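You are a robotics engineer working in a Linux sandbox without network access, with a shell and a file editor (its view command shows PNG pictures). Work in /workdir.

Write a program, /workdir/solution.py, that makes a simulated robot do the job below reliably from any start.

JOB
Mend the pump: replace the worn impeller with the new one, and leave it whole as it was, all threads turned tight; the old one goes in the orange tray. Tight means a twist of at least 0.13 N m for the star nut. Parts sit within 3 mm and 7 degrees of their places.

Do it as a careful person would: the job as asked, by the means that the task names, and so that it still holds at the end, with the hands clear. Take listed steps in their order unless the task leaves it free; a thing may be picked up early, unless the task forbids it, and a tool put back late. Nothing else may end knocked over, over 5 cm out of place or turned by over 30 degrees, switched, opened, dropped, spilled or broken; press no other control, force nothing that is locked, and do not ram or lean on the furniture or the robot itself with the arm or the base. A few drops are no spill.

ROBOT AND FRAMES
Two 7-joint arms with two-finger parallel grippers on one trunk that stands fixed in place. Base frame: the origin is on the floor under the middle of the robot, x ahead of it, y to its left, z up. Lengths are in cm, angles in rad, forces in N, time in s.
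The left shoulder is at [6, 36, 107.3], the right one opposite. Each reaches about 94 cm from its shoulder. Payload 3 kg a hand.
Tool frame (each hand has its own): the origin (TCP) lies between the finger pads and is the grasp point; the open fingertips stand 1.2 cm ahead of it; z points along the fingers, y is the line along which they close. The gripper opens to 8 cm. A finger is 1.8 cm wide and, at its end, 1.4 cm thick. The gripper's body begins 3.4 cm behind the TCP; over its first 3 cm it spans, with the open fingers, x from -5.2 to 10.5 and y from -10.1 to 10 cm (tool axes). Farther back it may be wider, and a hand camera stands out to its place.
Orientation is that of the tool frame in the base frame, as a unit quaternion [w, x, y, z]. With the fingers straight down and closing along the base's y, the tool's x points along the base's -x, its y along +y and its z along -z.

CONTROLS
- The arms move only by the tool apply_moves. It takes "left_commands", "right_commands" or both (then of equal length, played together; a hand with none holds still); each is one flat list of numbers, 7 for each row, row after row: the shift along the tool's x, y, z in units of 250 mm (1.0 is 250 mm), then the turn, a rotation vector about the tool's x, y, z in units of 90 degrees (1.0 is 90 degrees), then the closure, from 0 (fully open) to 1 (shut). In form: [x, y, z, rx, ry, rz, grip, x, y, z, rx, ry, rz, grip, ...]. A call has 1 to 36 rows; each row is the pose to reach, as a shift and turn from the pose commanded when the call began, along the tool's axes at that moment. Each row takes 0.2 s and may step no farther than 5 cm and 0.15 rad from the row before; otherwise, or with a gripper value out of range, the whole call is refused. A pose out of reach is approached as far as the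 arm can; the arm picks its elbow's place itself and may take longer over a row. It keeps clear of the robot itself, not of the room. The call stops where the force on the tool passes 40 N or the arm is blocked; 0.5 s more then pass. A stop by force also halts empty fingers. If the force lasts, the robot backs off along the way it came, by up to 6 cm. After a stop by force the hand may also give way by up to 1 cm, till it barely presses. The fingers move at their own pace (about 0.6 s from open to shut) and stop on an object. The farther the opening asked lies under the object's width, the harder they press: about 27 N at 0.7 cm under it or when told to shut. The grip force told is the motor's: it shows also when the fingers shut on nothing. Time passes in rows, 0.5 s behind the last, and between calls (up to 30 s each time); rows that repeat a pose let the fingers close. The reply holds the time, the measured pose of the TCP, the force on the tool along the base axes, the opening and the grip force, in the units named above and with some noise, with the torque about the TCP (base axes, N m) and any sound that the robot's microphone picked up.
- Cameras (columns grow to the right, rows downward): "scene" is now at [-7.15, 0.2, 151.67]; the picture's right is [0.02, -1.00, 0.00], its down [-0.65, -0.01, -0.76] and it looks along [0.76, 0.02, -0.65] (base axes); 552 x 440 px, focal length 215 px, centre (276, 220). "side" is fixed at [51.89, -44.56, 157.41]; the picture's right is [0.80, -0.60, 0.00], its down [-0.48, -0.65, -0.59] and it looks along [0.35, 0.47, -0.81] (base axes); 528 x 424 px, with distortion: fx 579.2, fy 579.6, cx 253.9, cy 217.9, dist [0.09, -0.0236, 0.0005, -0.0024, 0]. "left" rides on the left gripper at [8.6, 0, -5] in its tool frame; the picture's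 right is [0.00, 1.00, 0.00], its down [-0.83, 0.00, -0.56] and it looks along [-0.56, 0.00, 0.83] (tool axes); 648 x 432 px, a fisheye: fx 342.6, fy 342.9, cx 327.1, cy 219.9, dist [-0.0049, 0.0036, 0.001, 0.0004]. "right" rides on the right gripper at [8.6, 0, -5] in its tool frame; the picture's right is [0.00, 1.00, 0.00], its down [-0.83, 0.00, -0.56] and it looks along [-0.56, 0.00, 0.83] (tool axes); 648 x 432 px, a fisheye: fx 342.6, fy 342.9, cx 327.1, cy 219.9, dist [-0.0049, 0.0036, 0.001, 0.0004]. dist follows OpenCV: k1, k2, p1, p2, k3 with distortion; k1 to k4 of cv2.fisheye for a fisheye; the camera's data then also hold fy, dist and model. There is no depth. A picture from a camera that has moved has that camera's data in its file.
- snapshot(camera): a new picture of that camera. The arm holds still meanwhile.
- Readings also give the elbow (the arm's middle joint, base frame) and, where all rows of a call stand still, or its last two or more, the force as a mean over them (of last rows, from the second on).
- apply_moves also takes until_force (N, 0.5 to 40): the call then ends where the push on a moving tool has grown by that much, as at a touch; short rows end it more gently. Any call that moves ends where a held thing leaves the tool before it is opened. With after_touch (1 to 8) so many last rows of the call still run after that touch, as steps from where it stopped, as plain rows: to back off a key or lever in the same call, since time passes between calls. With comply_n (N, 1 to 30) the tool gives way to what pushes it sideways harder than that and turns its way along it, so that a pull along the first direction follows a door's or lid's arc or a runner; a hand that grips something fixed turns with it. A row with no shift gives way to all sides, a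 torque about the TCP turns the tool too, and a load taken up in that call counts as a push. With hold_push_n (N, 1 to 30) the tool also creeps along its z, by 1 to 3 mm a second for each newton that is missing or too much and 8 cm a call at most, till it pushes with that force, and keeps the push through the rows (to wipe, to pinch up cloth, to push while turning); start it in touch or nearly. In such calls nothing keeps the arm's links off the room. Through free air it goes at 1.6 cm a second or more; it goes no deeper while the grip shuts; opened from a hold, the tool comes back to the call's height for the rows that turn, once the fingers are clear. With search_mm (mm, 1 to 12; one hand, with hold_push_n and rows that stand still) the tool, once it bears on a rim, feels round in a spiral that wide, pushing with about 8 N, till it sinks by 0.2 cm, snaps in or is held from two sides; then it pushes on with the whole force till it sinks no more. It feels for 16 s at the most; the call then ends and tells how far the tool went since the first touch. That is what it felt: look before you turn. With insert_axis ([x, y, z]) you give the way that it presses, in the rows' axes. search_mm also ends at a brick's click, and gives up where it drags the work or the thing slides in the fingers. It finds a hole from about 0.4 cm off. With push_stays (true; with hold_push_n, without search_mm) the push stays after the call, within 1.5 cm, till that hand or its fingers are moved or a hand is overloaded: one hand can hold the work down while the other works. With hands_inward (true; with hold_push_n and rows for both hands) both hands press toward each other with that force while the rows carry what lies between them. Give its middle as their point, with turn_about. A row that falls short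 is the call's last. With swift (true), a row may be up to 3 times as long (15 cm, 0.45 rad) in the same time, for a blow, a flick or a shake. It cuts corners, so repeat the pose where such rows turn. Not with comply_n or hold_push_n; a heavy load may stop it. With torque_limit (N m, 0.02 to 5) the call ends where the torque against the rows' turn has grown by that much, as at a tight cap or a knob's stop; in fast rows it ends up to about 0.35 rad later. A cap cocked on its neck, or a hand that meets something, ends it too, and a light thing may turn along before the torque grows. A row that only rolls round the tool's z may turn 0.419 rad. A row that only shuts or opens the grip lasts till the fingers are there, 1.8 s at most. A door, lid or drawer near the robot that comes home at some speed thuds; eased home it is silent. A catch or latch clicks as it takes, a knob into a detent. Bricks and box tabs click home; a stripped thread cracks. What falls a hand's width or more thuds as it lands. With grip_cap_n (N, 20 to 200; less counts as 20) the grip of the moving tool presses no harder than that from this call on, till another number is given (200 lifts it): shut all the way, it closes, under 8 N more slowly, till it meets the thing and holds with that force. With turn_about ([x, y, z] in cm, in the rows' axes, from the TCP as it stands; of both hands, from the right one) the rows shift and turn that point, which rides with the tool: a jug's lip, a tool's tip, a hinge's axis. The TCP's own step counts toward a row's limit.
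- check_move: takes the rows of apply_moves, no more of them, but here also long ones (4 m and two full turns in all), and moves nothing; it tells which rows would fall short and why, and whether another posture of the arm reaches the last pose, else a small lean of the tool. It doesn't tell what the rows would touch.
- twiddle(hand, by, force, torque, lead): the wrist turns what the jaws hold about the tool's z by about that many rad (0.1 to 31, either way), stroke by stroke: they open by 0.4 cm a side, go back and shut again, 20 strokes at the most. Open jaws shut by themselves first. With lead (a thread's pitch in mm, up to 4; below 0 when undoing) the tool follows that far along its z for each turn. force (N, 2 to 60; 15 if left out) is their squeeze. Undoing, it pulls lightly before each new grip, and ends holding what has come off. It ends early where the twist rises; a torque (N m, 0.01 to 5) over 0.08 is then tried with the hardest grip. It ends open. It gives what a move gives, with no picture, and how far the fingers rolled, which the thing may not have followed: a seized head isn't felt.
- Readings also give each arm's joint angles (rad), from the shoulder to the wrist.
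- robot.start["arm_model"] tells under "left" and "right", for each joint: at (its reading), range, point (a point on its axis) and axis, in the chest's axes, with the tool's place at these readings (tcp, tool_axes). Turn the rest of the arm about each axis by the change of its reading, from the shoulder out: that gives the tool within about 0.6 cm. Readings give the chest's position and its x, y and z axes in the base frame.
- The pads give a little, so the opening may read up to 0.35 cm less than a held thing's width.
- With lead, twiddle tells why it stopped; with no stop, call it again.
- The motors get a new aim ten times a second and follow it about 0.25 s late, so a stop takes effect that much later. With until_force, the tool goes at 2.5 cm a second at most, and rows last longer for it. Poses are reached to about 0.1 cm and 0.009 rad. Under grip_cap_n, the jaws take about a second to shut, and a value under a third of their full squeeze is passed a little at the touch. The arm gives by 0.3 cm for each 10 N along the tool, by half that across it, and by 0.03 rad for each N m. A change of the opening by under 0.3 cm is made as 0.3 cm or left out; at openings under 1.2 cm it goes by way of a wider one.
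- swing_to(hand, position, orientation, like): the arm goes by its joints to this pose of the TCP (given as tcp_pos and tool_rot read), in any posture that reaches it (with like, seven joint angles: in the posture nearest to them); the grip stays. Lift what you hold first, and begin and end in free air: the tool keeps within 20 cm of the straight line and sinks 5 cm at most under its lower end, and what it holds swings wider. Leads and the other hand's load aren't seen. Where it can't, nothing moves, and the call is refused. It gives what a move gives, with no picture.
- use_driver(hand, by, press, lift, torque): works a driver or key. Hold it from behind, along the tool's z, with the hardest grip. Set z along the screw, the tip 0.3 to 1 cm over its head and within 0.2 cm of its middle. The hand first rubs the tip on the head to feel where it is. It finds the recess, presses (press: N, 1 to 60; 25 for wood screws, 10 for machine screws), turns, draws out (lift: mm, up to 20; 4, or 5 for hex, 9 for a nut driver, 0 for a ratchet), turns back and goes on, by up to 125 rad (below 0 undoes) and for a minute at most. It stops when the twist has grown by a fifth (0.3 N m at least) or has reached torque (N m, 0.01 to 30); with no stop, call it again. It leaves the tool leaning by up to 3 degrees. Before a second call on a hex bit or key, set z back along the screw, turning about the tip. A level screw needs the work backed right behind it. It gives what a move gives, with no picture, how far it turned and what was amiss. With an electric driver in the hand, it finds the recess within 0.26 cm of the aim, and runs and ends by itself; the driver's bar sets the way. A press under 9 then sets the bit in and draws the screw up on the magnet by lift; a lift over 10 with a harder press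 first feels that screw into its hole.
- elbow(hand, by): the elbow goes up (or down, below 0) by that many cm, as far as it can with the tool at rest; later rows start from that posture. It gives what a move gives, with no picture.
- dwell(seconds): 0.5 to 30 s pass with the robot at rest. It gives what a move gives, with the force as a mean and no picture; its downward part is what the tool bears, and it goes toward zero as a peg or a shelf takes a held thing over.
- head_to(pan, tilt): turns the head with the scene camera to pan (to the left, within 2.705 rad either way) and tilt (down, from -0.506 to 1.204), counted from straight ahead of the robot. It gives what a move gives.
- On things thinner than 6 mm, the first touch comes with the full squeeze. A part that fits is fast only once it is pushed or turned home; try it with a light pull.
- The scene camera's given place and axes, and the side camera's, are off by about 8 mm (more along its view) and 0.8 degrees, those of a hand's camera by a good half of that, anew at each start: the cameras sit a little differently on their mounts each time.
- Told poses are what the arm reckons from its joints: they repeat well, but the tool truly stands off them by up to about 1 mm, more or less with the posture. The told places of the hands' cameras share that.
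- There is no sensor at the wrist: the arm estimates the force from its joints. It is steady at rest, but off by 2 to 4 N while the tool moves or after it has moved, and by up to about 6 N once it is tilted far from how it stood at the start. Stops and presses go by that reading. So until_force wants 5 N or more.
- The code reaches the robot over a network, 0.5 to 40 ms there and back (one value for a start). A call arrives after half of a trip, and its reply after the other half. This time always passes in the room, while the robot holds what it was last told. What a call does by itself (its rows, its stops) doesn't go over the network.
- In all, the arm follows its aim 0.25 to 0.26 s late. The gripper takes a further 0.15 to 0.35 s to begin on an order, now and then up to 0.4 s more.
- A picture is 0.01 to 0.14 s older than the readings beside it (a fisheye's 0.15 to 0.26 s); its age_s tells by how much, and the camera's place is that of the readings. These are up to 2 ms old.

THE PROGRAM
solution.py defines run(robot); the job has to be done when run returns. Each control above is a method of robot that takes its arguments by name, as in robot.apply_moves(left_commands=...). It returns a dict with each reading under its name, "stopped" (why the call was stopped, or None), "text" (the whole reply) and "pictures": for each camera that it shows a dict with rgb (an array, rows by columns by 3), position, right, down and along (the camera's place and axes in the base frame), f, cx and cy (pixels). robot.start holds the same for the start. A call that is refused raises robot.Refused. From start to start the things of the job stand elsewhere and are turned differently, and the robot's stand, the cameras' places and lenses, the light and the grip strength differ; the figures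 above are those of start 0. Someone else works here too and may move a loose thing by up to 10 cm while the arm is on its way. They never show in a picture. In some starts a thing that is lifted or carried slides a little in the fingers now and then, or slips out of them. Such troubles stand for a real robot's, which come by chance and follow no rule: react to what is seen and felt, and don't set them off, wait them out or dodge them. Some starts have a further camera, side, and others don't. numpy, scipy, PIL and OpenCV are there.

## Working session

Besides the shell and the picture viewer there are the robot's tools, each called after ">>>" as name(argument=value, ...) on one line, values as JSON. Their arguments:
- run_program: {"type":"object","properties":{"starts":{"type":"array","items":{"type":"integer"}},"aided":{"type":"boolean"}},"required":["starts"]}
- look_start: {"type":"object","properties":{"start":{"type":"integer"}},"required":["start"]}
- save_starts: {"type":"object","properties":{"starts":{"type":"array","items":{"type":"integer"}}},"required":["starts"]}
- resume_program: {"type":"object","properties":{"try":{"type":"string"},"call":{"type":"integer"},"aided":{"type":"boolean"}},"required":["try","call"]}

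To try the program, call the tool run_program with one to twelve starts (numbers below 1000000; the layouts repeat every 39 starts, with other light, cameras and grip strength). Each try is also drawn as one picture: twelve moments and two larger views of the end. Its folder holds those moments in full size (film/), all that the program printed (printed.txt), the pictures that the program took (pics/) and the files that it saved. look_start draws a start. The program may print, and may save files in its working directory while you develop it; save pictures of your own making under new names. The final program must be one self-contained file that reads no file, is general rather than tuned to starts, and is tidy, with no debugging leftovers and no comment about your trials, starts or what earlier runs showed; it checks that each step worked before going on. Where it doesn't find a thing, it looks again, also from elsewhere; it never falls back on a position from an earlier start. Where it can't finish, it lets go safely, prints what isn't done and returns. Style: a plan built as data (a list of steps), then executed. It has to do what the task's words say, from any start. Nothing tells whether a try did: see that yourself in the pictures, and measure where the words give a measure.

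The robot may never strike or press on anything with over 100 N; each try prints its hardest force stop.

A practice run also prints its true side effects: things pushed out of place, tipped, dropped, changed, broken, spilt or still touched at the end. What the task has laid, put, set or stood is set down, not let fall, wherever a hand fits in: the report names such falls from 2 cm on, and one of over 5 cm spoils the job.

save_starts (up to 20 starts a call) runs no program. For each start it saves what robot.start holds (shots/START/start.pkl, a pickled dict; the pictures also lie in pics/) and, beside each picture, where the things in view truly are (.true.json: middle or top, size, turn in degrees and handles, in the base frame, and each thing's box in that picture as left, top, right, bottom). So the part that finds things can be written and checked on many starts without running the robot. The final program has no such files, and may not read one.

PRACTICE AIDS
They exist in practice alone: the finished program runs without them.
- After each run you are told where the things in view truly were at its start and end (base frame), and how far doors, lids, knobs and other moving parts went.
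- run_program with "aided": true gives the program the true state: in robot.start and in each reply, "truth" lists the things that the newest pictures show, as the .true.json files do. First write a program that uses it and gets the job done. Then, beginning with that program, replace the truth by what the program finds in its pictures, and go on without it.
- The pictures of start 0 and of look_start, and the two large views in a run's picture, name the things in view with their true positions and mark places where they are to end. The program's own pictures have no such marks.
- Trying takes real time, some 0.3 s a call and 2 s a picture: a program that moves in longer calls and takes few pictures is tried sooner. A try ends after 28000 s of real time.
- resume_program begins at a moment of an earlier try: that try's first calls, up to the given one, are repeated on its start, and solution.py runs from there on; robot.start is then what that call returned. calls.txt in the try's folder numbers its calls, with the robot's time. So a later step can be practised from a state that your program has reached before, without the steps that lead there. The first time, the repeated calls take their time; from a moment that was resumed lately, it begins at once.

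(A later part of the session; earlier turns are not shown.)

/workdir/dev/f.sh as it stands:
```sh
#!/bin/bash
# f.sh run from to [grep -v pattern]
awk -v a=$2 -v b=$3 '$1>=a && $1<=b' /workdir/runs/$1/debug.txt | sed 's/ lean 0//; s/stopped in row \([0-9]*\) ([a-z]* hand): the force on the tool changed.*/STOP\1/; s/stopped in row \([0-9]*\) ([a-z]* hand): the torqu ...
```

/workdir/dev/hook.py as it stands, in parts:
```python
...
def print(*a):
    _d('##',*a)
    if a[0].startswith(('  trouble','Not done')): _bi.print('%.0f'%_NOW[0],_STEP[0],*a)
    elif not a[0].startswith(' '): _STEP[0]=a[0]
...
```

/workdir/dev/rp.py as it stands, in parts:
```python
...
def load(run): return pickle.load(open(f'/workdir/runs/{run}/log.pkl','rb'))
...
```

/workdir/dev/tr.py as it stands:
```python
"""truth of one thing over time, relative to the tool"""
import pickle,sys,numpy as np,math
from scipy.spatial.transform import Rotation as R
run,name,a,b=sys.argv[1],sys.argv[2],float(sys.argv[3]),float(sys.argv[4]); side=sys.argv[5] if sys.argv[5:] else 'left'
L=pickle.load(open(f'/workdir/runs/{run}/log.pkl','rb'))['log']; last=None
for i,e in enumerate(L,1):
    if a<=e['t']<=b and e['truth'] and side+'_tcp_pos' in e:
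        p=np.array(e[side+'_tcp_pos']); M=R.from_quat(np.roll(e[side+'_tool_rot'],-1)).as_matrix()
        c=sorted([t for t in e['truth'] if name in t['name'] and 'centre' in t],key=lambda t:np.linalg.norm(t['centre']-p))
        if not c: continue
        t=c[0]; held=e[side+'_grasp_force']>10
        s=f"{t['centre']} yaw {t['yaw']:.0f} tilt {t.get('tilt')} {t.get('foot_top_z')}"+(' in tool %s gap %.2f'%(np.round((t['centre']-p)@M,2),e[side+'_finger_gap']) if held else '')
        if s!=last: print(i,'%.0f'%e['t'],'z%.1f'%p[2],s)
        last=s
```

```bash
cd /workdir; python3 dev/tr.py 018_start67 worn 500 660 | cut -c1-150;  python3 dev/tr.py 018_start67 housing 715 800 | cut -c1-150; dev/f.sh 018_start67 715 800 'things' 140 | head -60
```

```text
190 501 z80.7 [76.9, 0.9, 80.7] yaw -91 tilt 0 [79.7, 81.7]
199 515 z83.0 [76.9, 0.9, 80.7] yaw -84 tilt 0 [79.7, 81.7] in tool [-0.75 -0.02  2.17] gap 1.48
200 516 z83.3 [77.0, 1.0, 80.7] yaw -83 tilt 0 [79.7, 81.7] in tool [-0.64  0.03  2.51] gap 0.53
201 517 z83.3 [77.0, 1.0, 80.7] yaw -83 tilt 0 [79.7, 81.7] in tool [-0.64  0.03  2.51] gap 0.54
202 518 z83.3 [77.0, 1.0, 80.7] yaw -83 tilt 0 [79.7, 81.7]
215 541 z83.2 [76.9, 0.9, 80.7] yaw -82 tilt 0 [79.7, 81.7] in tool [-0.83 -0.03  2.38] gap 0.54
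216 542 z83.2 [77.0, 1.0, 80.7] yaw -82 tilt 0 [79.7, 81.7]
217 543 z84.9 [76.9, 1.0, 80.7] yaw -82 tilt 0 [79.7, 81.7]
229 565 z83.0 [76.9, 0.9, 80.7] yaw -85 tilt 0 [79.7, 81.7] in tool [-0.82  0.03  2.18] gap 1.48
230 566 z83.8 [76.9, 0.9, 81.2] yaw -87 tilt 0 [80.1, 82.2] in tool [-0.9   0.03  2.41] gap 0.54
231 567 z83.3 [77.0, 1.0, 80.7] yaw -87 tilt 0 [79.7, 81.7] in tool [-0.85 -0.01  2.47] gap 0.54
232 568 z83.3 [77.0, 1.0, 80.7] yaw -87 tilt 0 [79.7, 81.7]
245 592 z83.3 [76.9, 1.0, 80.7] yaw -86 tilt 0 [79.7, 81.7] in tool [-0.9  -0.11  2.41] gap 0.54
246 593 z83.2 [77.0, 1.0, 80.7] yaw -86 tilt 0 [79.7, 81.7]
259 616 z83.3 [77.0, 1.0, 80.7] yaw -86 tilt 0 [79.7, 81.7] in tool [-0.81 -0.03  2.48] gap 0.54
260 617 z83.2 [77.0, 1.0, 80.7] yaw -86 tilt 0 [79.7, 81.7]
273 639 z83.0 [77.0, 0.9, 80.7] yaw -84 tilt 0 [79.7, 81.7] in tool [-0.78  0.06  2.12] gap 1.50
274 640 z84.0 [77.0, 0.9, 81.7] yaw -84 tilt 0 [80.7, 82.7] in tool [-0.78  0.04  2.15] gap 1.50
275 642 z86.3 [76.9, 1.0, 84.0] yaw -83 tilt 1 [83.0, 85.1] in tool [-0.77 -0.03  2.19] gap 1.50
276 643 z86.3 [76.9, 1.0, 84.0] yaw -83 tilt 1 [83.0, 85.1] in tool [-0.77 -0.03  2.18] gap 1.50
277 648 z82.0 [80.5, -13.1, 80.0] yaw -171 tilt 23 [77.8, 82.1] in tool [-0.74 -0.01  2.12] gap 1.50
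279 650 z82.0 [79.2, -14.8, 80.0] yaw 179 tilt 23 [77.9, 82.1] in tool [-0.75  0.02  2.11] gap 1.50
281 652 z82.3 [79.2, -14.7, 80.2] yaw 179 tilt 23 [78.1, 82.3] in tool [-0.78 -0.03  2.13] gap 1.50
282 654 z79.7 [79.1, -14.7, 77.6] yaw 178 tilt 23 [75.5, 79.8] in tool [-0.88  0.01  2.11] gap 1.50
283 656 z79.1 [79.1, -14.5, 76.9] yaw 178 tilt 1 [75.9, 78.0] in tool [-1.09 -0.03  2.02] gap 1.50
284 658 z79.1 [78.9, -14.5, 76.5] yaw 178 tilt 0 [75.5, 77.5]
315 718 z83.3 [75.7, 21.8, 77.4] yaw -90 tilt 0 [75.1, 79.8] in tool [ 8.31 19.13  5.95] gap 1.27
316 721 z83.2 [75.7, 21.8, 77.4] yaw -90 tilt 0 [75.1, 79.8] in tool [ 8.38 19.14  5.79] gap 1.27
317 723 z83.2 [75.7, 21.8, 77.4] yaw -90 tilt 0 [75.1, 79.8]
326 735 z79.3 [75.7, 21.7, 77.5] yaw -90 tilt 0 [75.1, 79.8] in tool [ 0.43 -0.12  1.81] gap 2.88
327 736 z80.8 [75.7, 21.8, 79.0] yaw -90 tilt 0 [76.6, 81.3] in tool [ 0.43 -0.03  1.83] gap 2.88
328 738 z86.9 [77.3, 21.6, 77.4] yaw -83 tilt 0 [75.1, 79.8] in tool [-1.16  0.02  9.49] gap 0.00
329 741 z106.1 [77.3, 21.6, 77.4] yaw -83 tilt 0 [75.1, 79.8]
338 753 z79.3 [77.3, 21.5, 77.5] yaw -84 tilt 0 [75.1, 79.8] in tool [ 0.44 -0.1   1.82] gap 2.85
339 754 z80.8 [77.2, 21.5, 79.0] yaw -84 tilt 0 [76.6, 81.3] in tool [ 0.46 -0.11  1.82] gap 2.85
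340 759 z88.4 [76.5, 0.9, 86.5] yaw -95 tilt 0 [84.2, 88.9] in tool [ 0.49 -0.12  1.87] gap 2.85
342 761 z88.5 [76.5, 1.0, 86.7] yaw -95 tilt 0 [84.3, 89.0] in tool [ 0.47 -0.15  1.8 ] gap 2.85
343 763 z87.5 [76.5, 1.0, 85.7] yaw -95 tilt 0 [83.3, 88.0] in tool [ 0.44 -0.13  1.77] gap 2.85
345 773 z84.1 [76.5, 1.5, 82.2] yaw -97 tilt 2 [79.7, 84.8] in tool [ 0.45 -0.14  1.91] gap 2.85
346 774 z84.1 [76.5, 1.5, 82.2] yaw -97 tilt 1 [79.8, 84.7]
358 790 z76.6 [76.5, 1.5, 82.2] yaw -97 tilt 1 [79.8, 84.7] in tool [-8.03 -5.73 -5.55] gap 1.99
359 791 z78.1 [76.5, 1.5, 82.2] yaw -97 tilt 1 [79.8, 84.7] in tool [-8.07 -5.66 -4.02] gap 1.99
360 795 z85.7 [76.5, 1.5, 82.2] yaw -97 tilt 1 [79.8, 84.7] in tool [4.4  1.09 3.47] gap 1.99
  718.0   315 l n2 [76.79, 0.96, 83.33] yaw -20 lean 1 gap 1.27 F [3.0, 0.1, 0.2] {'hold_push_n': 6, 'search_mm': 2} stopped in row 2 (left 
  718.0        elbow: [-0.9, -37.2, 139.19] | left joints allow a turn about the tool's z of: [4.014, -2.094] | the left tool went since the
  721.2   316 l n16 [76.9, 0.93, 83.17] yaw -20 gap 1.27 F [-0.5, 0.9, 3.1] UF23 STOP13
  722.8   317 l n1 [76.81, 1.05, 83.17] yaw -20 gap 2.17 F [-1.7, 0.4, 0.4]  
  724.2   318 l n4 [76.8, 1.03, 87.22] yaw -20 gap 2.17 F [-3.0, 0.3, 1.3]  
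  724.2 pic 319
  724.2     fit refit_pump [-0.056, 0.048, -0.0, 0.002] [0.77]
  724.2     fit in_its_slot [0.006, -0.0, -0.031, 0.0] [0.96]
  724.2 ## put on the housing
  727.7   320 l n10 [76.04, 21.76, 83.29] yaw -10 gap 3.89 F [-0.8, -0.5, 1.4]  
  728.4   321 l n1 [76.04, 21.75, 83.28] yaw -10 gap 3.89 F [-0.8, -0.5, 1.4]  
  728.4 pic 322
  728.4     fit locate [-0.063, 0.019, -0.0, -0.0] [0.84]
  730.3   323 l n3 [76.16, 21.77, 83.3] yaw -10 gap 3.89 F [-2.5, 0.6, -0.1]  
  732.7   324 l n9 [76.14, 21.73, 79.34] yaw -10 gap 3.89 F [-0.3, 0.5, 0.8] UF8 
  733.8   325 l n3 [76.13, 21.74, 79.33] yaw -10 gap 3.89 F [-0.1, 0.1, 0.8]  
  735.0   326 l n1 [76.14, 21.74, 79.31] yaw -10 gap 2.88 F [-1.3, -0.3, 2.4]  
  736.1   327 l n3 [76.13, 21.76, 80.83] yaw -10 gap 2.88 F [0.4, 1.2, -1.1]  
  737.9   328 l n18 [76.17, 21.79, 86.89] yaw -10 gap 0.0 F [0.0, 2.0, 1.0]  stopped in row 4 (left hand): the held thing left the tool; the
  737.9 ##   trouble: the housing has slipped out of the fingers
  740.8   329 l n12 [72.02, 1.04, 106.06] yaw -0 gap 7.95 F [-0.2, 0.6, 0.1]  
  741.6   330 l n1 [72.02, 1.04, 106.07] yaw -0 gap 7.95 F [-0.2, 0.6, 0.1]  
  741.6 pic 331
  745.4   332 l n12 [77.76, 21.59, 83.22] yaw -10 gap 3.83 F [-1.5, 1.2, 0.3]  
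  746.1   333 l n1 [77.75, 21.59, 83.23] yaw -10 gap 3.83 F [-1.5, 1.2, 0.4]  
  746.1 pic 334
  746.1     fit locate [-0.012, -0.05, -0.0, 0.001] [0.6]
  748.0   335 l n3 [77.75, 21.44, 83.32] yaw -10 gap 3.83 F [-1.7, 1.3, -0.2]  
  750.4   336 l n9 [77.77, 21.67, 79.26] yaw -10 gap 3.83 F [0.0, 1.8, 2.1] UF8 
  751.5   337 l n3 [77.76, 21.53, 79.33] yaw -10 gap 3.83 F [0.1, 0.7, 2.4]  
  752.7   338 l n1 [77.76, 21.52, 79.32] yaw -10 gap 2.85 F [-0.8, 0.7, 2.6]  
  753.8   339 l n3 [77.68, 21.53, 80.82] yaw -10 gap 2.85 F [-2.1, -0.2, 0.3]  
  758.6   340 l n18 [77.01, 0.82, 88.37] yaw -22 gap 2.85 F [0.8, 1.8, 0.5]  
  758.6 pic 341
  758.6     fit measure_load [-0.021, -0.055, -0.015, 0.001, -0.0, 0.004] [0.58]
  758.6     fit refit_pump [0.042, 0.017, -0.0, 0.003] [0.7]
  760.6   342 l n3 [77.0, 0.97, 88.5] yaw -22 gap 2.85 F [-1.1, 1.2, 1.7]  
  762.9   343 l n20 [76.97, 0.96, 87.47] yaw -22 gap 2.85 F [-0.8, 0.5, 2.4] UF6 STOP9
  764.3   344 l n20 [76.96, 0.96, 87.47] yaw -22 gap 2.85 F [-0.3, 0.7, 1.9] UF8 STOP5
  773.2   345 l n2 [76.97, 1.49, 84.11] yaw -24 lean 1 gap 2.85 F [0.2, 1.4, 2.0] {'hold_push_n': 6, 'search_mm': 2} stopped in row 2 (left 
  773.2        7] | right_elbow: [-0.9, -37.2, 139.19] | left joints allow a turn about the tool's z of: [3.84, -2.269] | the left tool went
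  774.2   346 l n1 [76.97, 1.49, 84.1] yaw -24 lean 1 gap 3.85 F [-0.6, 1.7, 1.7]  
  775.5   347 l n4 [76.97, 1.51, 88.06] yaw -24 lean 1 gap 3.85 F [-0.5, 0.8, -1.1]  
  775.5 pic 348
  775.5     fit refit_pump [-0.054, 0.096, 0.0, -0.001] [0.4]
  775.5 ##   trouble: the pump does not look as it should
  778.8   349 l n9 [72.09, 1.0, 106.04] yaw 0 gap 7.98 F [-1.6, -0.3, 1.6]  
  779.5   350 l n1 [72.09, 1.0, 106.02] yaw 0 gap 7.98 F [-1.6, -0.2, 1.6]  
  779.5 pic 351
  779.5 ## screw on star nut 1
  783.1   352 l n12 [77.62, 11.38, 80.7] yaw -60 gap 2.88 F [-1.6, 1.2, -0.1]  
  783.8   353 l n1 [77.62, 11.38, 80.71] yaw -60 gap 2.88 F [-1.7, 1.2, -0.1]  
  783.8 pic 354
  783.8     fit locate [-0.079, -0.074, 0.0, 0.0] [0.53]
  785.8   355 l n3 [77.49, 11.3, 80.55] yaw -60 gap 2.88 F [-1.2, 0.7, 0.5]  
  788.0   356 l n8 [77.5, 11.27, 76.59] yaw -60 gap 2.88 F [-0.6, 0.4, 0.7] UF8 
  789.1   357 l n3 [77.5, 11.28, 76.6] yaw -60 lean 1 gap 2.88 F [-0.8, 0.8, -0.5]  
  790.2   358 l n1 [77.49, 11.28, 76.59] yaw -60 lean 1 gap 1.99 F [-1.0, 0.7, -0.3]  
  791.4   359 l n3 [77.4, 11.29, 78.12] yaw -60 lean 1 gap 1.99 F [-1.3, 1.4, 1.2]  
  795.4   360 l n16 [74.66, -2.62, 85.7] yaw -100 gap 1.99 F [-2.6, 1.3, 2.4]  
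```

```bash
cd /workdir; cat > dev/t18.py <<'EOF'
import pickle,sys,glob,numpy as np
# slips and moves by others
for f in sorted(sum((glob.glob(f'/workdir/runs/{p}_*/log.pkl') for p in sys.argv[1:]),[])):
    L=pickle.load(open(f,'rb'))['log']; run=f.split('/')[-2]; prev=None
    for i,e in enumerate(L):
        if not e['truth'] or 'left_tcp_pos' not in e: continue
        T=[t for t in e['truth'] if 'centre' in t]
        if prev is not None:
            tcps=[np.array(x[s+'_tcp_pos']) for x in (e,pe) for s in ('left','right') if x[s+'_grasp_force']>10 and x[s+'_finger_gap']>0.3]
            slip='left the tool' in (e.get('stopped') or '')
            for t in T:
                same=[p for p in prev if p['name']==t['name']]
                if not same or len(same)!=len([x for x in T if x['name']==t['name']]): continue
                if min(np.linalg.norm(np.array(p['centre'])-t['centre']) for p in same)<0.4: continue
                old=[p for p in same if min(np.linalg.norm(np.array(p['centre'])-x['centre']) for x in T if x['name']==t['name'])>0.4]
                if not old: continue
                held=any(np.linalg.norm(c-old[0]['centre'])<3.5 or np.linalg.norm(c-t['centre'])<3.5 for c in tcps)
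                if slip or not held and np.linalg.norm(np.array(old[0]['centre'][:2])-t['centre'][:2])>0.4:
                    print(run,'%.0f'%e['t'],e['step'][:20],'SLIP' if slip else 'move',t['name'],old[0]['centre'],old[0]['yaw'],'->',t['centre'],t['yaw'],'tilt',t['tilt'],'tcp',e['left_tcp_pos'] if slip else '')
        prev=T; pe=e
EOF
python3 dev/t18.py 016 017 018 | cut -c1-200
```

```text
016_start0 23 find the loose thing move new impeller [79.4, 12.8, 76.1] -102.0 -> [79.2, 14.3, 76.1] -102.0 tilt 1 tcp 
016_start0 27 find the loose thing move new impeller [79.2, 14.3, 76.1] -102.0 -> [78.3, 20.1, 76.1] -94.0 tilt 0 tcp 
016_start1 529 put on the new impel SLIP new impeller [67.6, -1.9, 77.6] 120.0 -> [67.6, -1.8, 76.1] 116.0 tilt 0 tcp [67.59, -1.56, 87.03]
016_start1 573 press on the keeper SLIP impeller keeper [64.8, 21.1, 77.4] -85.0 -> [64.8, 21.1, 75.8] -85.0 tilt 0 tcp [64.59, 21.1, 82.64]
016_start1 899 screw on star nut 3 move star nut [74.5, 19.5, 83.2] -138.0 -> [74.9, 19.3, 83.5] -138.0 tilt 3 tcp 
018_start41 422 take off star nut 3 SLIP star nut [81.3, 11.0, 85.3] -27.0 -> [81.7, 21.4, 75.8] -79.0 tilt 0 tcp [81.85, 21.35, 79.49]
018_start51 755 screw on star nut 2 move star nut [79.7, 25.5, 75.8] 150.0 -> [84.7, 31.4, 75.8] 161.0 tilt 1 tcp 
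018_start51 756 screw on star nut 2 move star nut [84.7, 31.4, 75.8] 161.0 -> [85.1, 31.7, 75.8] 146.0 tilt 0 tcp 
018_start56 561 press on the keeper move impeller keeper [69.7, 15.4, 75.8] -91.0 -> [74.7, 19.5, 75.8] -111.0 tilt 0 tcp 
018_start57 172 take off star nut 1 SLIP star nut [74.5, -2.5, 85.3] -31.0 -> [75.1, 10.4, 75.8] 15.0 tilt 0 tcp [75.27, 12.54, 86.02]
018_start67 738 put on the housing SLIP pump housing [75.7, 21.8, 79.0] -90.0 -> [77.3, 21.6, 77.4] -83.0 tilt 0 tcp [76.17, 21.79, 86.89]
018_start67 972 screw on star nut 1 SLIP star nut [74.5, -2.6, 85.0] -23.0 -> [76.0, 9.9, 75.8] 5.0 tilt 0 tcp [76.05, 11.38, 85.47]
```

```bash
cd /workdir; dev/f.sh 018_start50 488 530 'things' 130 | head -30; echo; dev/f.sh 018_start56 556 580 ' pic ' 170 | head -12;  echo; dev/f.sh 018_start56 1040 1100 ' pic |things' 130 | tail -32; echo;  dev/f.sh 018_start42 1065 1100 ' pic |things' 130 | head -22
```

```text
  492.2   191 l n19 [77.01, 5.82, 86.52] yaw -110 lean 22 gap 2.5 F [-0.6, -2.1, 1.3]  
  493.0   192 l n1 [77.0, 5.82, 86.52] yaw -110 lean 22 gap 2.5 F [-0.6, -2.0, 1.4]  
  493.0 pic 193
  493.0     fit refit_pump [-0.04, -0.019, -0.0, -0.002] [0.81]
  493.0     fit in_its_slot [-0.002, 0.026, -0.475, -0.0] [0.61]
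  495.4   194 l n4 [77.09, 5.86, 87.01] yaw -100 lean 22 gap 2.5 F [-0.9, -1.6, -0.5]  
  497.5   195 l n8 [77.01, 5.91, 82.96] yaw -100 lean 22 gap 2.5 F [-1.4, -1.2, 1.5] UF8 
  498.6   196 l n3 [77.0, 5.82, 83.06] yaw -100 lean 22 gap 2.5 F [-1.3, -1.4, 0.8]  
  499.8   197 l n1 [77.0, 5.8, 83.22] yaw -100 lean 22 gap 0.55 F [-2.5, -0.7, 3.5]  
  499.8 ##   trouble: the fingers missed the worn impeller
  501.2   198 l n1 [76.96, 5.79, 83.11] yaw -100 lean 22 gap 1.06 F [0.0, -1.3, 1.6]  
  502.4   199 l n3 [77.01, 5.84, 85.09] yaw -100 lean 22 gap 1.06 F [-1.6, -1.4, 0.7]  
  506.9   200 l n20 [71.28, 7.04, 105.95] yaw -0 gap 7.99 F [0.5, -1.5, 1.5]  
  507.6   201 l n1 [71.28, 7.04, 105.93] yaw -0 gap 7.99 F [0.5, -1.6, 1.5]  
  507.6 pic 202
  513.3   203 l n20 [77.03, 5.87, 87.04] yaw -100 lean 22 gap 2.5 F [-0.6, -0.1, 0.2]  
  514.0   204 l n1 [77.03, 5.88, 87.05] yaw -100 lean 22 gap 2.5 F [-0.6, -0.1, 0.2]  
  514.0 pic 205
  514.0     fit refit_pump [0.001, 0.008, -0.0, 0.0] [0.75]
  514.0     fit in_its_slot [-0.023, 0.018, -0.535, -0.0] [0.87]
  516.4   206 l n4 [77.03, 5.81, 86.47] yaw -110 lean 22 gap 2.5 F [-0.6, -1.0, 0.2]  
  518.7   207 l n9 [76.98, 5.9, 82.43] yaw -110 lean 22 gap 2.5 F [-2.2, -3.5, 1.7] UF8 
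  519.8   208 l n3 [76.98, 5.9, 82.46] yaw -110 lean 22 gap 2.5 F [-2.2, -3.4, 1.7]  
  520.9   209 l n1 [76.98, 5.89, 82.52] yaw -110 lean 22 gap 1.58 F [-1.4, -2.8, 2.9]  
  522.2   210 l n4 [76.98, 5.89, 83.45] yaw -110 lean 22 gap 1.58 F [-2.6, -0.5, -0.2] UF14 
  524.5   211 l n9 [77.0, 5.91, 85.89] yaw -110 lean 22 gap 1.58 F [-0.9, -0.8, 2.2] UF14 
  525.6   212 l n3 [77.0, 5.91, 85.87] yaw -110 lean 22 gap 1.58 F [-1.0, -0.8, 2.1]  

  557.2   223 l n4 [82.04, 11.0, 86.34] yaw -0 lean 11 gap 2.46 F [-1.2, 0.1, -1.7]  
  557.2     fit refit_pump [-0.014, 0.017, -0.0, -0.001] [0.76]
  557.2     fit in_its_slot [-0.018, 0.004, -0.003, -0.0] [0.85]
  557.2 ## press on the keeper
  561.2   225 l n7 [69.72, 15.39, 80.84] yaw -10 lean 11 gap 2.16 F [-1.6, 0.2, 0.5]  
  561.9   226 l n1 [69.72, 15.39, 80.81] yaw -10 lean 11 gap 2.16 F [-1.9, 1.0, -0.9]  
  561.9     things oran(88,1) hous(79,30) worn(86,-1) keep(75,20) star(79,21) star(73,21) star(83,24)
  561.9     fit locate [-0.015, 0.509, -0.0, -0.0] [0.1]
  561.9 ##   trouble: the keeper is not where it was
  563.4   228 l n3 [69.69, 15.41, 82.06] yaw -10 lean 11 gap 2.16 F [-1.0, 0.3, -0.1]  
  566.2   229 l n11 [77.49, 10.57, 106.05] yaw 0 gap 8.01 F [-1.9, 0.8, -1.2]  
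  566.9   230 l n1 [77.49, 10.56, 106.04] yaw 0 gap 8.01 F [-2.0, 0.8, -1.2]  

 1054.6   413 l n10 [86.39, 10.96, 84.26] yaw -48 lean 27 gap 2.44 F [-2.0, -0.4, -0.2]  
 1064.1   414 l n30 [86.3, 10.97, 84.24] yaw -48 lean 27 gap 2.41 F [0.0, -0.5, -0.3] SW 
 1067.4   415 l n14 [86.33, 10.9, 84.3] yaw 36 lean 27 gap 2.41 F [-0.8, 0.1, -1.4]  
 1068.2   416 l n1 [86.33, 10.92, 84.28] yaw 30 lean 27 gap 2.41 F [-2.3, 0.8, 1.4]  
 1069.3   417 l n1 [86.34, 10.98, 84.26] yaw 30 lean 27 gap 1.99 F [-1.8, 2.3, -0.7]  
 1070.0   418 l n1 [86.39, 10.98, 84.25] yaw 24 lean 27 gap 2.02 F [-3.8, 1.3, 0.5]  
 1070.8   419 l n1 [86.35, 10.95, 84.25] yaw 18 lean 27 gap 2.02 F [-5.0, 2.5, -0.5]  
 1072.2   420 l n1 [86.36, 10.83, 84.25] yaw 18 lean 27 gap 2.44 F [-1.5, 0.3, 0.1]  
 1073.6   421 l n4 [86.42, 10.91, 88.3] yaw 18 lean 27 gap 2.44 F [-1.1, 0.7, -1.3]  
 1073.6     fit refit_pump [-0.031, 0.045, 0.0, 0.003] [0.55]
 1073.6     fit in_its_slot [0.02, -0.054, 0.211, -0.0] [0.36]
 1073.6 ##   trouble: the nut has not gone down
 1077.5   423 l n10 [77.5, 10.66, 105.97] yaw -0 gap 7.98 F [-0.2, 1.7, -0.8]  
 1078.2   424 l n1 [77.5, 10.65, 105.96] yaw -0 gap 7.98 F [-0.2, 1.7, -0.8]  
 1081.9   426 l n14 [86.36, 10.97, 88.33] yaw -48 lean 27 gap 2.91 F [-1.8, -1.2, 0.3]  
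 1082.6   427 l n1 [86.36, 10.97, 88.35] yaw -48 lean 27 gap 2.91 F [-1.7, -1.3, 0.2]  
 1082.6     fit refit_pump [0.004, -0.05, -0.0, -0.006] [0.68]
 1082.6     fit in_its_slot [-0.016, -0.015, -0.026, 0.0] [0.67]
 1085.2   429 l n3 [86.31, 10.93, 88.21] yaw -48 lean 27 gap 2.91 F [-1.6, 0.6, -1.0]  
 1086.2   430 l n1 [86.31, 10.94, 88.19] yaw -48 lean 27 gap 2.41 F [-1.4, 0.6, -1.0]  
 1087.4   431 l n3 [86.37, 10.9, 86.77] yaw -48 lean 27 gap 2.41 F [-0.3, 1.7, 0.2]  
 1089.3   432 l n7 [86.37, 10.94, 84.32] yaw -48 lean 27 gap 2.41 F [-1.4, 1.1, 0.7] UF8 
 1092.7   433 l n14 [86.27, 10.95, 84.27] yaw 36 lean 27 gap 2.41 F [-2.5, -0.3, -0.7]  
 1093.4   434 l n1 [86.28, 10.87, 84.28] yaw 30 lean 27 gap 2.41 F [-1.8, -0.4, -1.0]  
 1094.5   435 l n1 [86.26, 10.91, 84.28] yaw 30 lean 27 gap 1.99 F [-4.0, 1.7, -0.5]  
 1095.3   436 l n1 [86.29, 10.92, 84.24] yaw 24 lean 27 gap 2.02 F [-3.2, 1.1, -1.2]  
 1096.0   437 l n1 [86.29, 10.91, 84.23] yaw 18 lean 27 gap 2.02 F [-2.2, 1.5, -0.3]  
 1096.8   438 l n1 [86.26, 10.9, 84.23] yaw 12 lean 27 gap 2.02 F [-2.0, 2.2, -1.0]  
 1097.5   439 l n1 [86.26, 10.9, 84.23] yaw 6 lean 27 gap 1.99 F [-1.9, 0.8, -0.1]  
 1098.2   440 l n1 [86.26, 10.89, 84.22] yaw 0 lean 27 gap 1.96 F [-1.2, -0.5, -0.6]  
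 1099.0   441 l n1 [86.27, 10.89, 84.22] yaw -6 lean 27 gap 1.99 F [-1.9, -0.8, -0.2]  
 1099.8   442 l n1 [86.31, 10.88, 84.22] yaw -12 lean 27 gap 2.02 F [-2.0, -0.9, -1.9]  

 1067.6   436 l n14 [86.13, 11.13, 84.23] yaw 36 lean 27 gap 2.46 F [2.7, 1.7, 1.1]  
 1068.3   437 l n1 [86.11, 11.1, 84.26] yaw 30 lean 27 gap 2.46 F [1.1, 1.9, -0.5]  
 1069.4   438 l n1 [86.15, 11.09, 84.27] yaw 30 lean 27 gap 1.95 F [3.0, 1.0, 0.3]  
 1070.2   439 l n1 [86.08, 11.03, 84.28] yaw 24 lean 27 gap 1.98 F [2.3, 1.5, 0.8]  
 1071.0   440 l n1 [86.16, 11.05, 84.27] yaw 18 lean 27 gap 2.02 F [4.6, -2.1, 1.5]  
 1072.3   441 l n1 [86.16, 11.09, 84.23] yaw 18 lean 27 gap 2.41 F [3.0, -0.4, 0.7]  
 1073.7   442 l n4 [86.11, 11.11, 88.31] yaw 18 lean 27 gap 2.41 F [2.0, 0.6, -0.7]  
 1073.7     fit refit_pump [-0.027, 0.098, 0.0, 0.004] [0.64]
 1073.7     fit in_its_slot [0.011, -0.043, 0.195, 0.0] [0.31]
 1073.7 ##   trouble: the nut has not gone down
 1078.3   444 l n10 [77.0, 9.87, 105.96] yaw -0 gap 7.97 F [1.5, 1.9, -1.1]  
 1079.0   445 l n1 [77.0, 9.86, 105.94] yaw -0 gap 7.97 F [1.5, 1.9, -1.1]  
 1082.7   447 l n14 [86.15, 11.2, 88.34] yaw -48 lean 27 gap 2.86 F [2.2, 2.0, -0.5]  
 1083.4   448 l n1 [86.15, 11.2, 88.35] yaw -48 lean 27 gap 2.86 F [2.1, 2.1, -0.5]  
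 1083.4     fit refit_pump [0.0, -0.086, 0.0, -0.005] [0.66]
 1083.4     fit in_its_slot [-0.026, -0.027, -0.018, -0.0] [0.6]
 1086.4   450 l n3 [86.12, 11.02, 88.23] yaw -48 lean 27 gap 2.86 F [3.0, 1.3, 0.9]  
 1087.4   451 l n1 [86.12, 11.02, 88.22] yaw -48 lean 27 gap 2.46 F [3.0, 1.2, 0.9]  
 1088.5   452 l n3 [86.12, 11.03, 86.82] yaw -48 lean 27 gap 2.46 F [2.0, 1.0, 0.1]  
 1090.4   453 l n7 [86.09, 11.08, 84.31] yaw -48 lean 27 gap 2.46 F [1.8, 1.1, 1.0] UF8 
 1093.7   454 l n14 [86.18, 11.1, 84.24] yaw 36 lean 27 gap 2.46 F [1.0, 1.5, -1.9]  
 1094.4   455 l n1 [86.18, 11.13, 84.26] yaw 29 lean 27 gap 2.46 F [2.1, 0.6, 0.0]  
```

```bash
cd /workdir && wc -l dev/src/*.py && cat dev/src/a_geom.py dev/src/b_parts.py
```

```text
  198 dev/src/a_geom.py
  113 dev/src/b_parts.py
  275 dev/src/c_view.py
  178 dev/src/d_bench.py
  127 dev/src/e_hand.py
   98 dev/src/f_plan.py
  455 dev/src/g_job.py
 1444 total
"""Mend the drain pump: swap the worn impeller for the new one.

The hand cameras find the parts by colour and then by fitting their known shapes
to the edges in the picture. PLAN, at the end, lists the steps of the job.

Lengths are in cm, angles in rad, forces in N. A pose is a 4 x 4 matrix. A part's
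own frame has its origin in the middle of its foot and z up along its axis; the
pump's frame lies on the flange, with x toward the stud opposite the outlet.
"""
import copy
import itertools
import math
from dataclasses import dataclass, replace
from functools import lru_cache
from math import radians

import cv2
import numpy as np
from scipy.ndimage import map_coordinates
from scipy.spatial import KDTree
from scipy.spatial.transform import Rotation

UP = np.array([0.0, 0.0, 1.0])


class Trouble(Exception):
    """Something did not go as the step expected."""


# ---------------------------------------------------------------- geometry

def spin(vector):
    return Rotation.from_rotvec(np.array(vector, float)).as_matrix()


def rotvec(matrix):
    return Rotation.from_matrix(matrix).as_rotvec()


def pose(position=(0, 0, 0), rotation=None):
    result = np.eye(4)
    result[:3, 3] = position
    if rotation is not None:
        result[:3, :3] = rotation
    return result


def upright(position, yaw=0.0):
    return pose(position, spin(yaw * UP))


def downward(position, yaw=0.0, pitch=0.0):
    """A tool pose with the fingers down; pitch leans them away from the camera."""
    return pose(position, spin(yaw * UP) @ spin((0, math.pi - pitch, 0)))


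def apply(frame, points):
    return np.asarray(points, float) @ frame[:3, :3].T + frame[:3, 3]


def invert(frame):
    return pose(-frame[:3, :3].T @ frame[:3, 3], frame[:3, :3].T)


def shifted(frame, offset):
    return pose(frame[:3, 3] + offset, frame[:3, :3])


def raised(frame, height):
    return shifted(frame, height * UP)


def turned(frame, yaw):
    """The frame turned about the upright line through its origin."""
    return pose(frame[:3, 3], spin(yaw * UP) @ frame[:3, :3])


def nudged(frame, change):
    """The frame moved by a small shift and turn along its own axes."""
    return frame @ pose(change[:3], spin(change[3:]))


def heading(frame):
    return math.atan2(-frame[0, 1], frame[1, 1])


def wrap(angle):
    return (angle + math.pi) % math.tau - math.pi


def apart(first, second):
    """Level distance between two poses."""
    return float(np.linalg.norm(first[:2, 3] - second[:2, 3]))


class Prism:
    """A solid whose section is a rounded rectangle: a box, a cylinder or a tray.

    rims says which ends show their outer edge, bores gives the radius of a hole in
    each end, and one that is not drawn has no edges to look for. A shape is a list
    of prisms.
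    """

    def __init__(self, z0, z1, radius=0.0, half=(0.0, 0.0), at=(0.0, 0.0), frame=np.eye(4),
                 rims=(True, True), bores=(0.0, 0.0), drawn=True):
        self.frame = frame @ pose((*at, 0))
        self.back = invert(self.frame)
        self.ends, self.radius, self.half = (z0, z1), radius, np.array(half, float)
        self.rims, self.bores, self.drawn = rims, bores, drawn
        count = max(int(16 * self.half.max() + 13 * radius), 16)
        rings = [self.ring(z, count)[0] for z in np.linspace(z0, z1, int(2 * (z1 - z0)) + 2)]
        self.hull = np.vstack([rings[0], rings[-1]])
        shrink = [] if bores[1] else np.linspace(0, 1, count // 6, endpoint=False)
        self.skin = np.vstack(rings + [rings[-1] * (part, part, 1) for part in shrink])

    def ring(self, z, count, radius=None):
        """Points round the section at height z and their tangents, in its own frame."""
        radius = self.radius if radius is None else radius
        if not self.half.any():
            angle = (np.arange(count) + 0.5) * math.tau / count
            out = np.column_stack([np.cos(angle), np.sin(angle)])
            flat = radius * out
        else:
            along = np.linspace(-1, 1, max(count // 4, 2))
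            side = np.column_stack([np.ones_like(along), along])
            quarter = np.array([[0, 1], [-1, 0]])
            turns = [np.linalg.matrix_power(quarter, k) for k in range(4)]
            out = np.vstack([np.tile(turn[0], (len(along), 1)) for turn in turns])
            flat = np.vstack([side @ turn for turn in turns]) * self.half + radius * out
        level = np.zeros(len(flat))
        return (np.column_stack([flat, level + z]),
                np.column_stack([-out[:, 1], out[:, 0], level]))

    def outside(self, points):
        """Signed distances of points beyond its sides and beyond its ends."""
        x, y, z = np.moveaxis(apply(self.back, points), -1, 0)
        x, y = np.abs(x) - self.half[0], np.abs(y) - self.half[1]
        side = np.hypot(np.maximum(x, 0), np.maximum(y, 0)) + np.minimum(np.maximum(x, y), 0)
        return side - self.radius, np.maximum(self.ends[0] - z, z - self.ends[1])

    def distance(self, points):
        """Signed distance of points from its surface."""
        side, end = self.outside(points)
        return (np.hypot(np.maximum(side, 0), np.maximum(end, 0))
                + np.minimum(np.maximum(side, end), 0))

    def edges(self, eye, spacing):
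        """Points and tangents of the lines that it may show to an eye."""
        eye = apply(self.back, eye)
        lines = []
        for z, rim, bore in zip(self.ends, self.rims, self.bores):
            for radius in [self.radius] * rim + [bore] * bool(bore):
                girth = math.tau * radius + 4 * self.half.sum()
                lines.append(self.ring(z, max(int(girth / spacing), 12), radius))
        span = np.linalg.norm(eye[:2])
        if not self.half.any() and span > 1.2 * self.radius:
            heights = np.arange(self.ends[0] + spacing, self.ends[1] - spacing / 2, spacing)
            for side in (-1, 1):
                angle = math.atan2(eye[1], eye[0]) + side * math.acos(self.radius / span)
                foot = self.radius * np.array([math.cos(angle), math.sin(angle), 0])
                lines.append((foot + np.outer(heights, UP), np.tile(UP, (len(heights), 1))))
        points, tangents = map(np.vstack, zip(*lines))
        return apply(self.frame, points), tangents @ self.frame[:3, :3].T


def box(x, y, z):
    return Prism(*z, half=((x[1] - x[0]) / 2, (y[1] - y[0]) / 2), at=(sum(x) / 2, sum(y) / 2),
                 drawn=False)


def placed(shape, frame):
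    moved = [copy.copy(prism) for prism in shape]
    for prism in moved:
        prism.frame = frame @ prism.frame
        prism.back = invert(prism.frame)
    return moved


def hull(shape):
    return np.vstack([apply(prism.frame, prism.hull) for prism in shape])


def skin(shape):
    return np.vstack([apply(prism.frame, prism.skin) for prism in shape])


def distance(shape, points):
    return np.min([prism.distance(points) for prism in shape], axis=0)


def hidden(shape, points, eye):
    """Which of the points the shape hides from the eye."""
    toward = eye - points
    toward /= np.linalg.norm(toward, axis=1, keepdims=True)
    steps = np.geomspace(0.08, 14, 26)[:, None, None]
    return (distance(shape, points + steps * toward) < -0.025).any(axis=0)


# --------------------------------------------------- the things of the job

@dataclass(eq=False)
class Kind:
    """A kind of thing.

    colour lists bounds of its tints (see View.balance), width is taken where the
    fingers hold it, ledge is the height that the fingertips must stay above, and
    period is the turn after which it looks the same again (0 for a round thing).
    tips are the angles at which it may be set down on its rim.
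    """
    name: str
    shape: list
    colour: list
    width: float = 0.0
    ledge: float = 0.0
    period: float = 0.0
    count: int = 1
    tips: tuple = (0.0,)

    def yaws(self):
        return np.arange(0, self.period + 0.01, radians(12))


@dataclass(eq=False)
class Slot:
    """A part's place on the pump.

    pin is how far the shaft or studs stand above the seat. The last of the way may
    be a thread of some length, or a push that snaps the part home.
    """
    kinds: tuple
    seat: np.ndarray
    pin: float
    thread: float = 0.0
    snaps: bool = False


@dataclass(eq=False)
class Thing:
    """Its frame is in the pump's if it has a slot, and in the tool's while it is held."""
    kind: Kind
    frame: np.ndarray
    slot: Slot = None

    def lift(self):
        """How far it stands above the seat of its slot."""
        return self.frame[2, 3] - self.slot.seat[2, 3]


FLANGE = 4.6
THREAD_PITCH = 0.08
STUDS = [(4.2 * math.cos(radians(a)), 4.2 * math.sin(radians(a))) for a in (-125, 125, 0)]
OUTLET = pose((0, 0, 1.4), spin((0, -math.pi / 2, 0)))
TOP_RIM, NO_RIMS = (False, True), (False, False)

MOTOR = [
    Prism(-0.6, 0, 3.4), Prism(0, 0.25, 2.9, rims=TOP_RIM, bores=(0, 2.7)),
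    Prism(0, 2.55, 0.29, rims=TOP_RIM),
    *[Prism(-0.6, 0, 0.75, at=at) for at in STUDS],
    *[Prism(0, 3.55, 0.24, at=at, rims=TOP_RIM) for at in STUDS],
    box((-6.1, 3.7), (-3.8, 3.8), (-FLANGE, -2.6)), box((-4.8, 2.5), (-2.6, 2.6), (-2.6, -0.6))]
HOUSING_SHAPE = [
    Prism(0, 2.7, 3.3), Prism(2.7, 4.7, 1.48, rims=TOP_RIM, bores=(0, 1.17)),
    Prism(3.0, 5.8, 0.9, frame=OUTLET, rims=NO_RIMS, bores=(0, 0.7)),
    *[Prism(0, 2.7, 0.65, at=at, bores=(0.3, 0.3)) for at in STUDS]]
IMPELLER_SHAPE = [Prism(0, 0.25, 2.2, bores=(0.3, 0)),
                  Prism(0.25, 2.02, 0.85, rims=TOP_RIM, bores=(0, 0.3))]

ANY = (-9, 9)
TRAY = Kind("orange tray", [Prism(0, 2.5, 0.8, half=(4.7, 3.7), bores=(0, 0.5))],
            [((0.68, 1.25), (-9, -0.3), ANY)], period=math.pi)
HOUSING = Kind("housing", HOUSING_SHAPE, [((0.15, 0.36), (-0.28, -0.08), ANY)],
               width=2.95, ledge=2.7, period=math.tau)
NEW = Kind("new impeller", IMPELLER_SHAPE,
           [((0.2, 0.7), (-9, -0.55), ANY), ((0.28, 0.5), (-9, -0.27), (0.3, 9))],
           width=1.6, ledge=1.1)
WORN = Kind("worn impeller", IMPELLER_SHAPE, [((0.33, 0.7), (-0.55, -0.1), (-9, 0.3))],
            width=1.6, ledge=1.1, tips=np.radians((0, 11, -11, 22, -22)))
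KEEPER = Kind("keeper", [Prism(0.05, 1.35, 0.7, bores=(0.3, 0))],
              [((0.6, 9), (-0.22, 9), ANY), ((1.05, 9), (-0.45, 9), ANY)],
              width=1.3, ledge=0.1)
NUT = Kind("star nut", [Prism(0.03, 1.4, 0.97, bores=(0.24, 0.24))],
           [((0.09, 0.32), (-0.09, 0.2), (-9, 0.9)), ((0.09, 0.4), (-0.2, 0.2), (-9, -0.6)),
            ((-9, 0.4), (-0.2, 0.2), (-9, -0.95))], width=2.0, count=3)
KINDS = (TRAY, HOUSING, NEW, WORN, KEEPER, NUT)

IMPELLER_SLOT = Slot((NEW, WORN), pose(), pin=2.55)
KEEPER_SLOT = Slot((KEEPER,), pose((0, 0, 2.0)), pin=0.55, snaps=True)
HOUSING_SLOT = Slot((HOUSING,), pose(), pin=3.55)
NUT_SLOTS = [Slot((NUT,), pose((*at, 2.7)), pin=0.85, thread=0.5) for at in STUDS]
SLOTS = [IMPELLER_SLOT, KEEPER_SLOT, HOUSING_SLOT, *NUT_SLOTS]


@lru_cache(maxsize=64)
def hand_shape(gap, tip=1.2):
    """The gripper in its tool frame: four finger boxes, the body, the camera, the wrist."""
    half = gap / 2
    spans = [((half, half + 1.4), 0.9, (-1.1, tip)), ((half + 0.5, half + 2.4), 1.1, (-3.4, -1.1))]
    fingers = [box((-x, x), sorted(side * v for v in y), z) for y, x, z in spans for side in (-1, 1)]
    return fingers + [box((-2.2, 2.2), (-10.2, 10.2), (-7, -3.4)),
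                      box((-3.2, 3.2), (-10.4, 10.4), (-13, -7)),
                      box((-5.4, -2.2), (-1.8, 1.8), (-10, -3.9)),
                      box((7.2, 11.2), (-1.5, 1.5), (-10, -4.2)),
                      Prism(-28, -13, 6.0)]


def grasp(kind, frame, yaw, pitch):
    """The tool pose that holds a standing part with the fingertips just above its ledge."""
    fingertips = 1.2 * math.cos(pitch) + 0.9 * abs(math.sin(pitch))
    return downward(frame[:3, 3] + (kind.ledge + 0.25 + fingertips) * UP, yaw, pitch)
```

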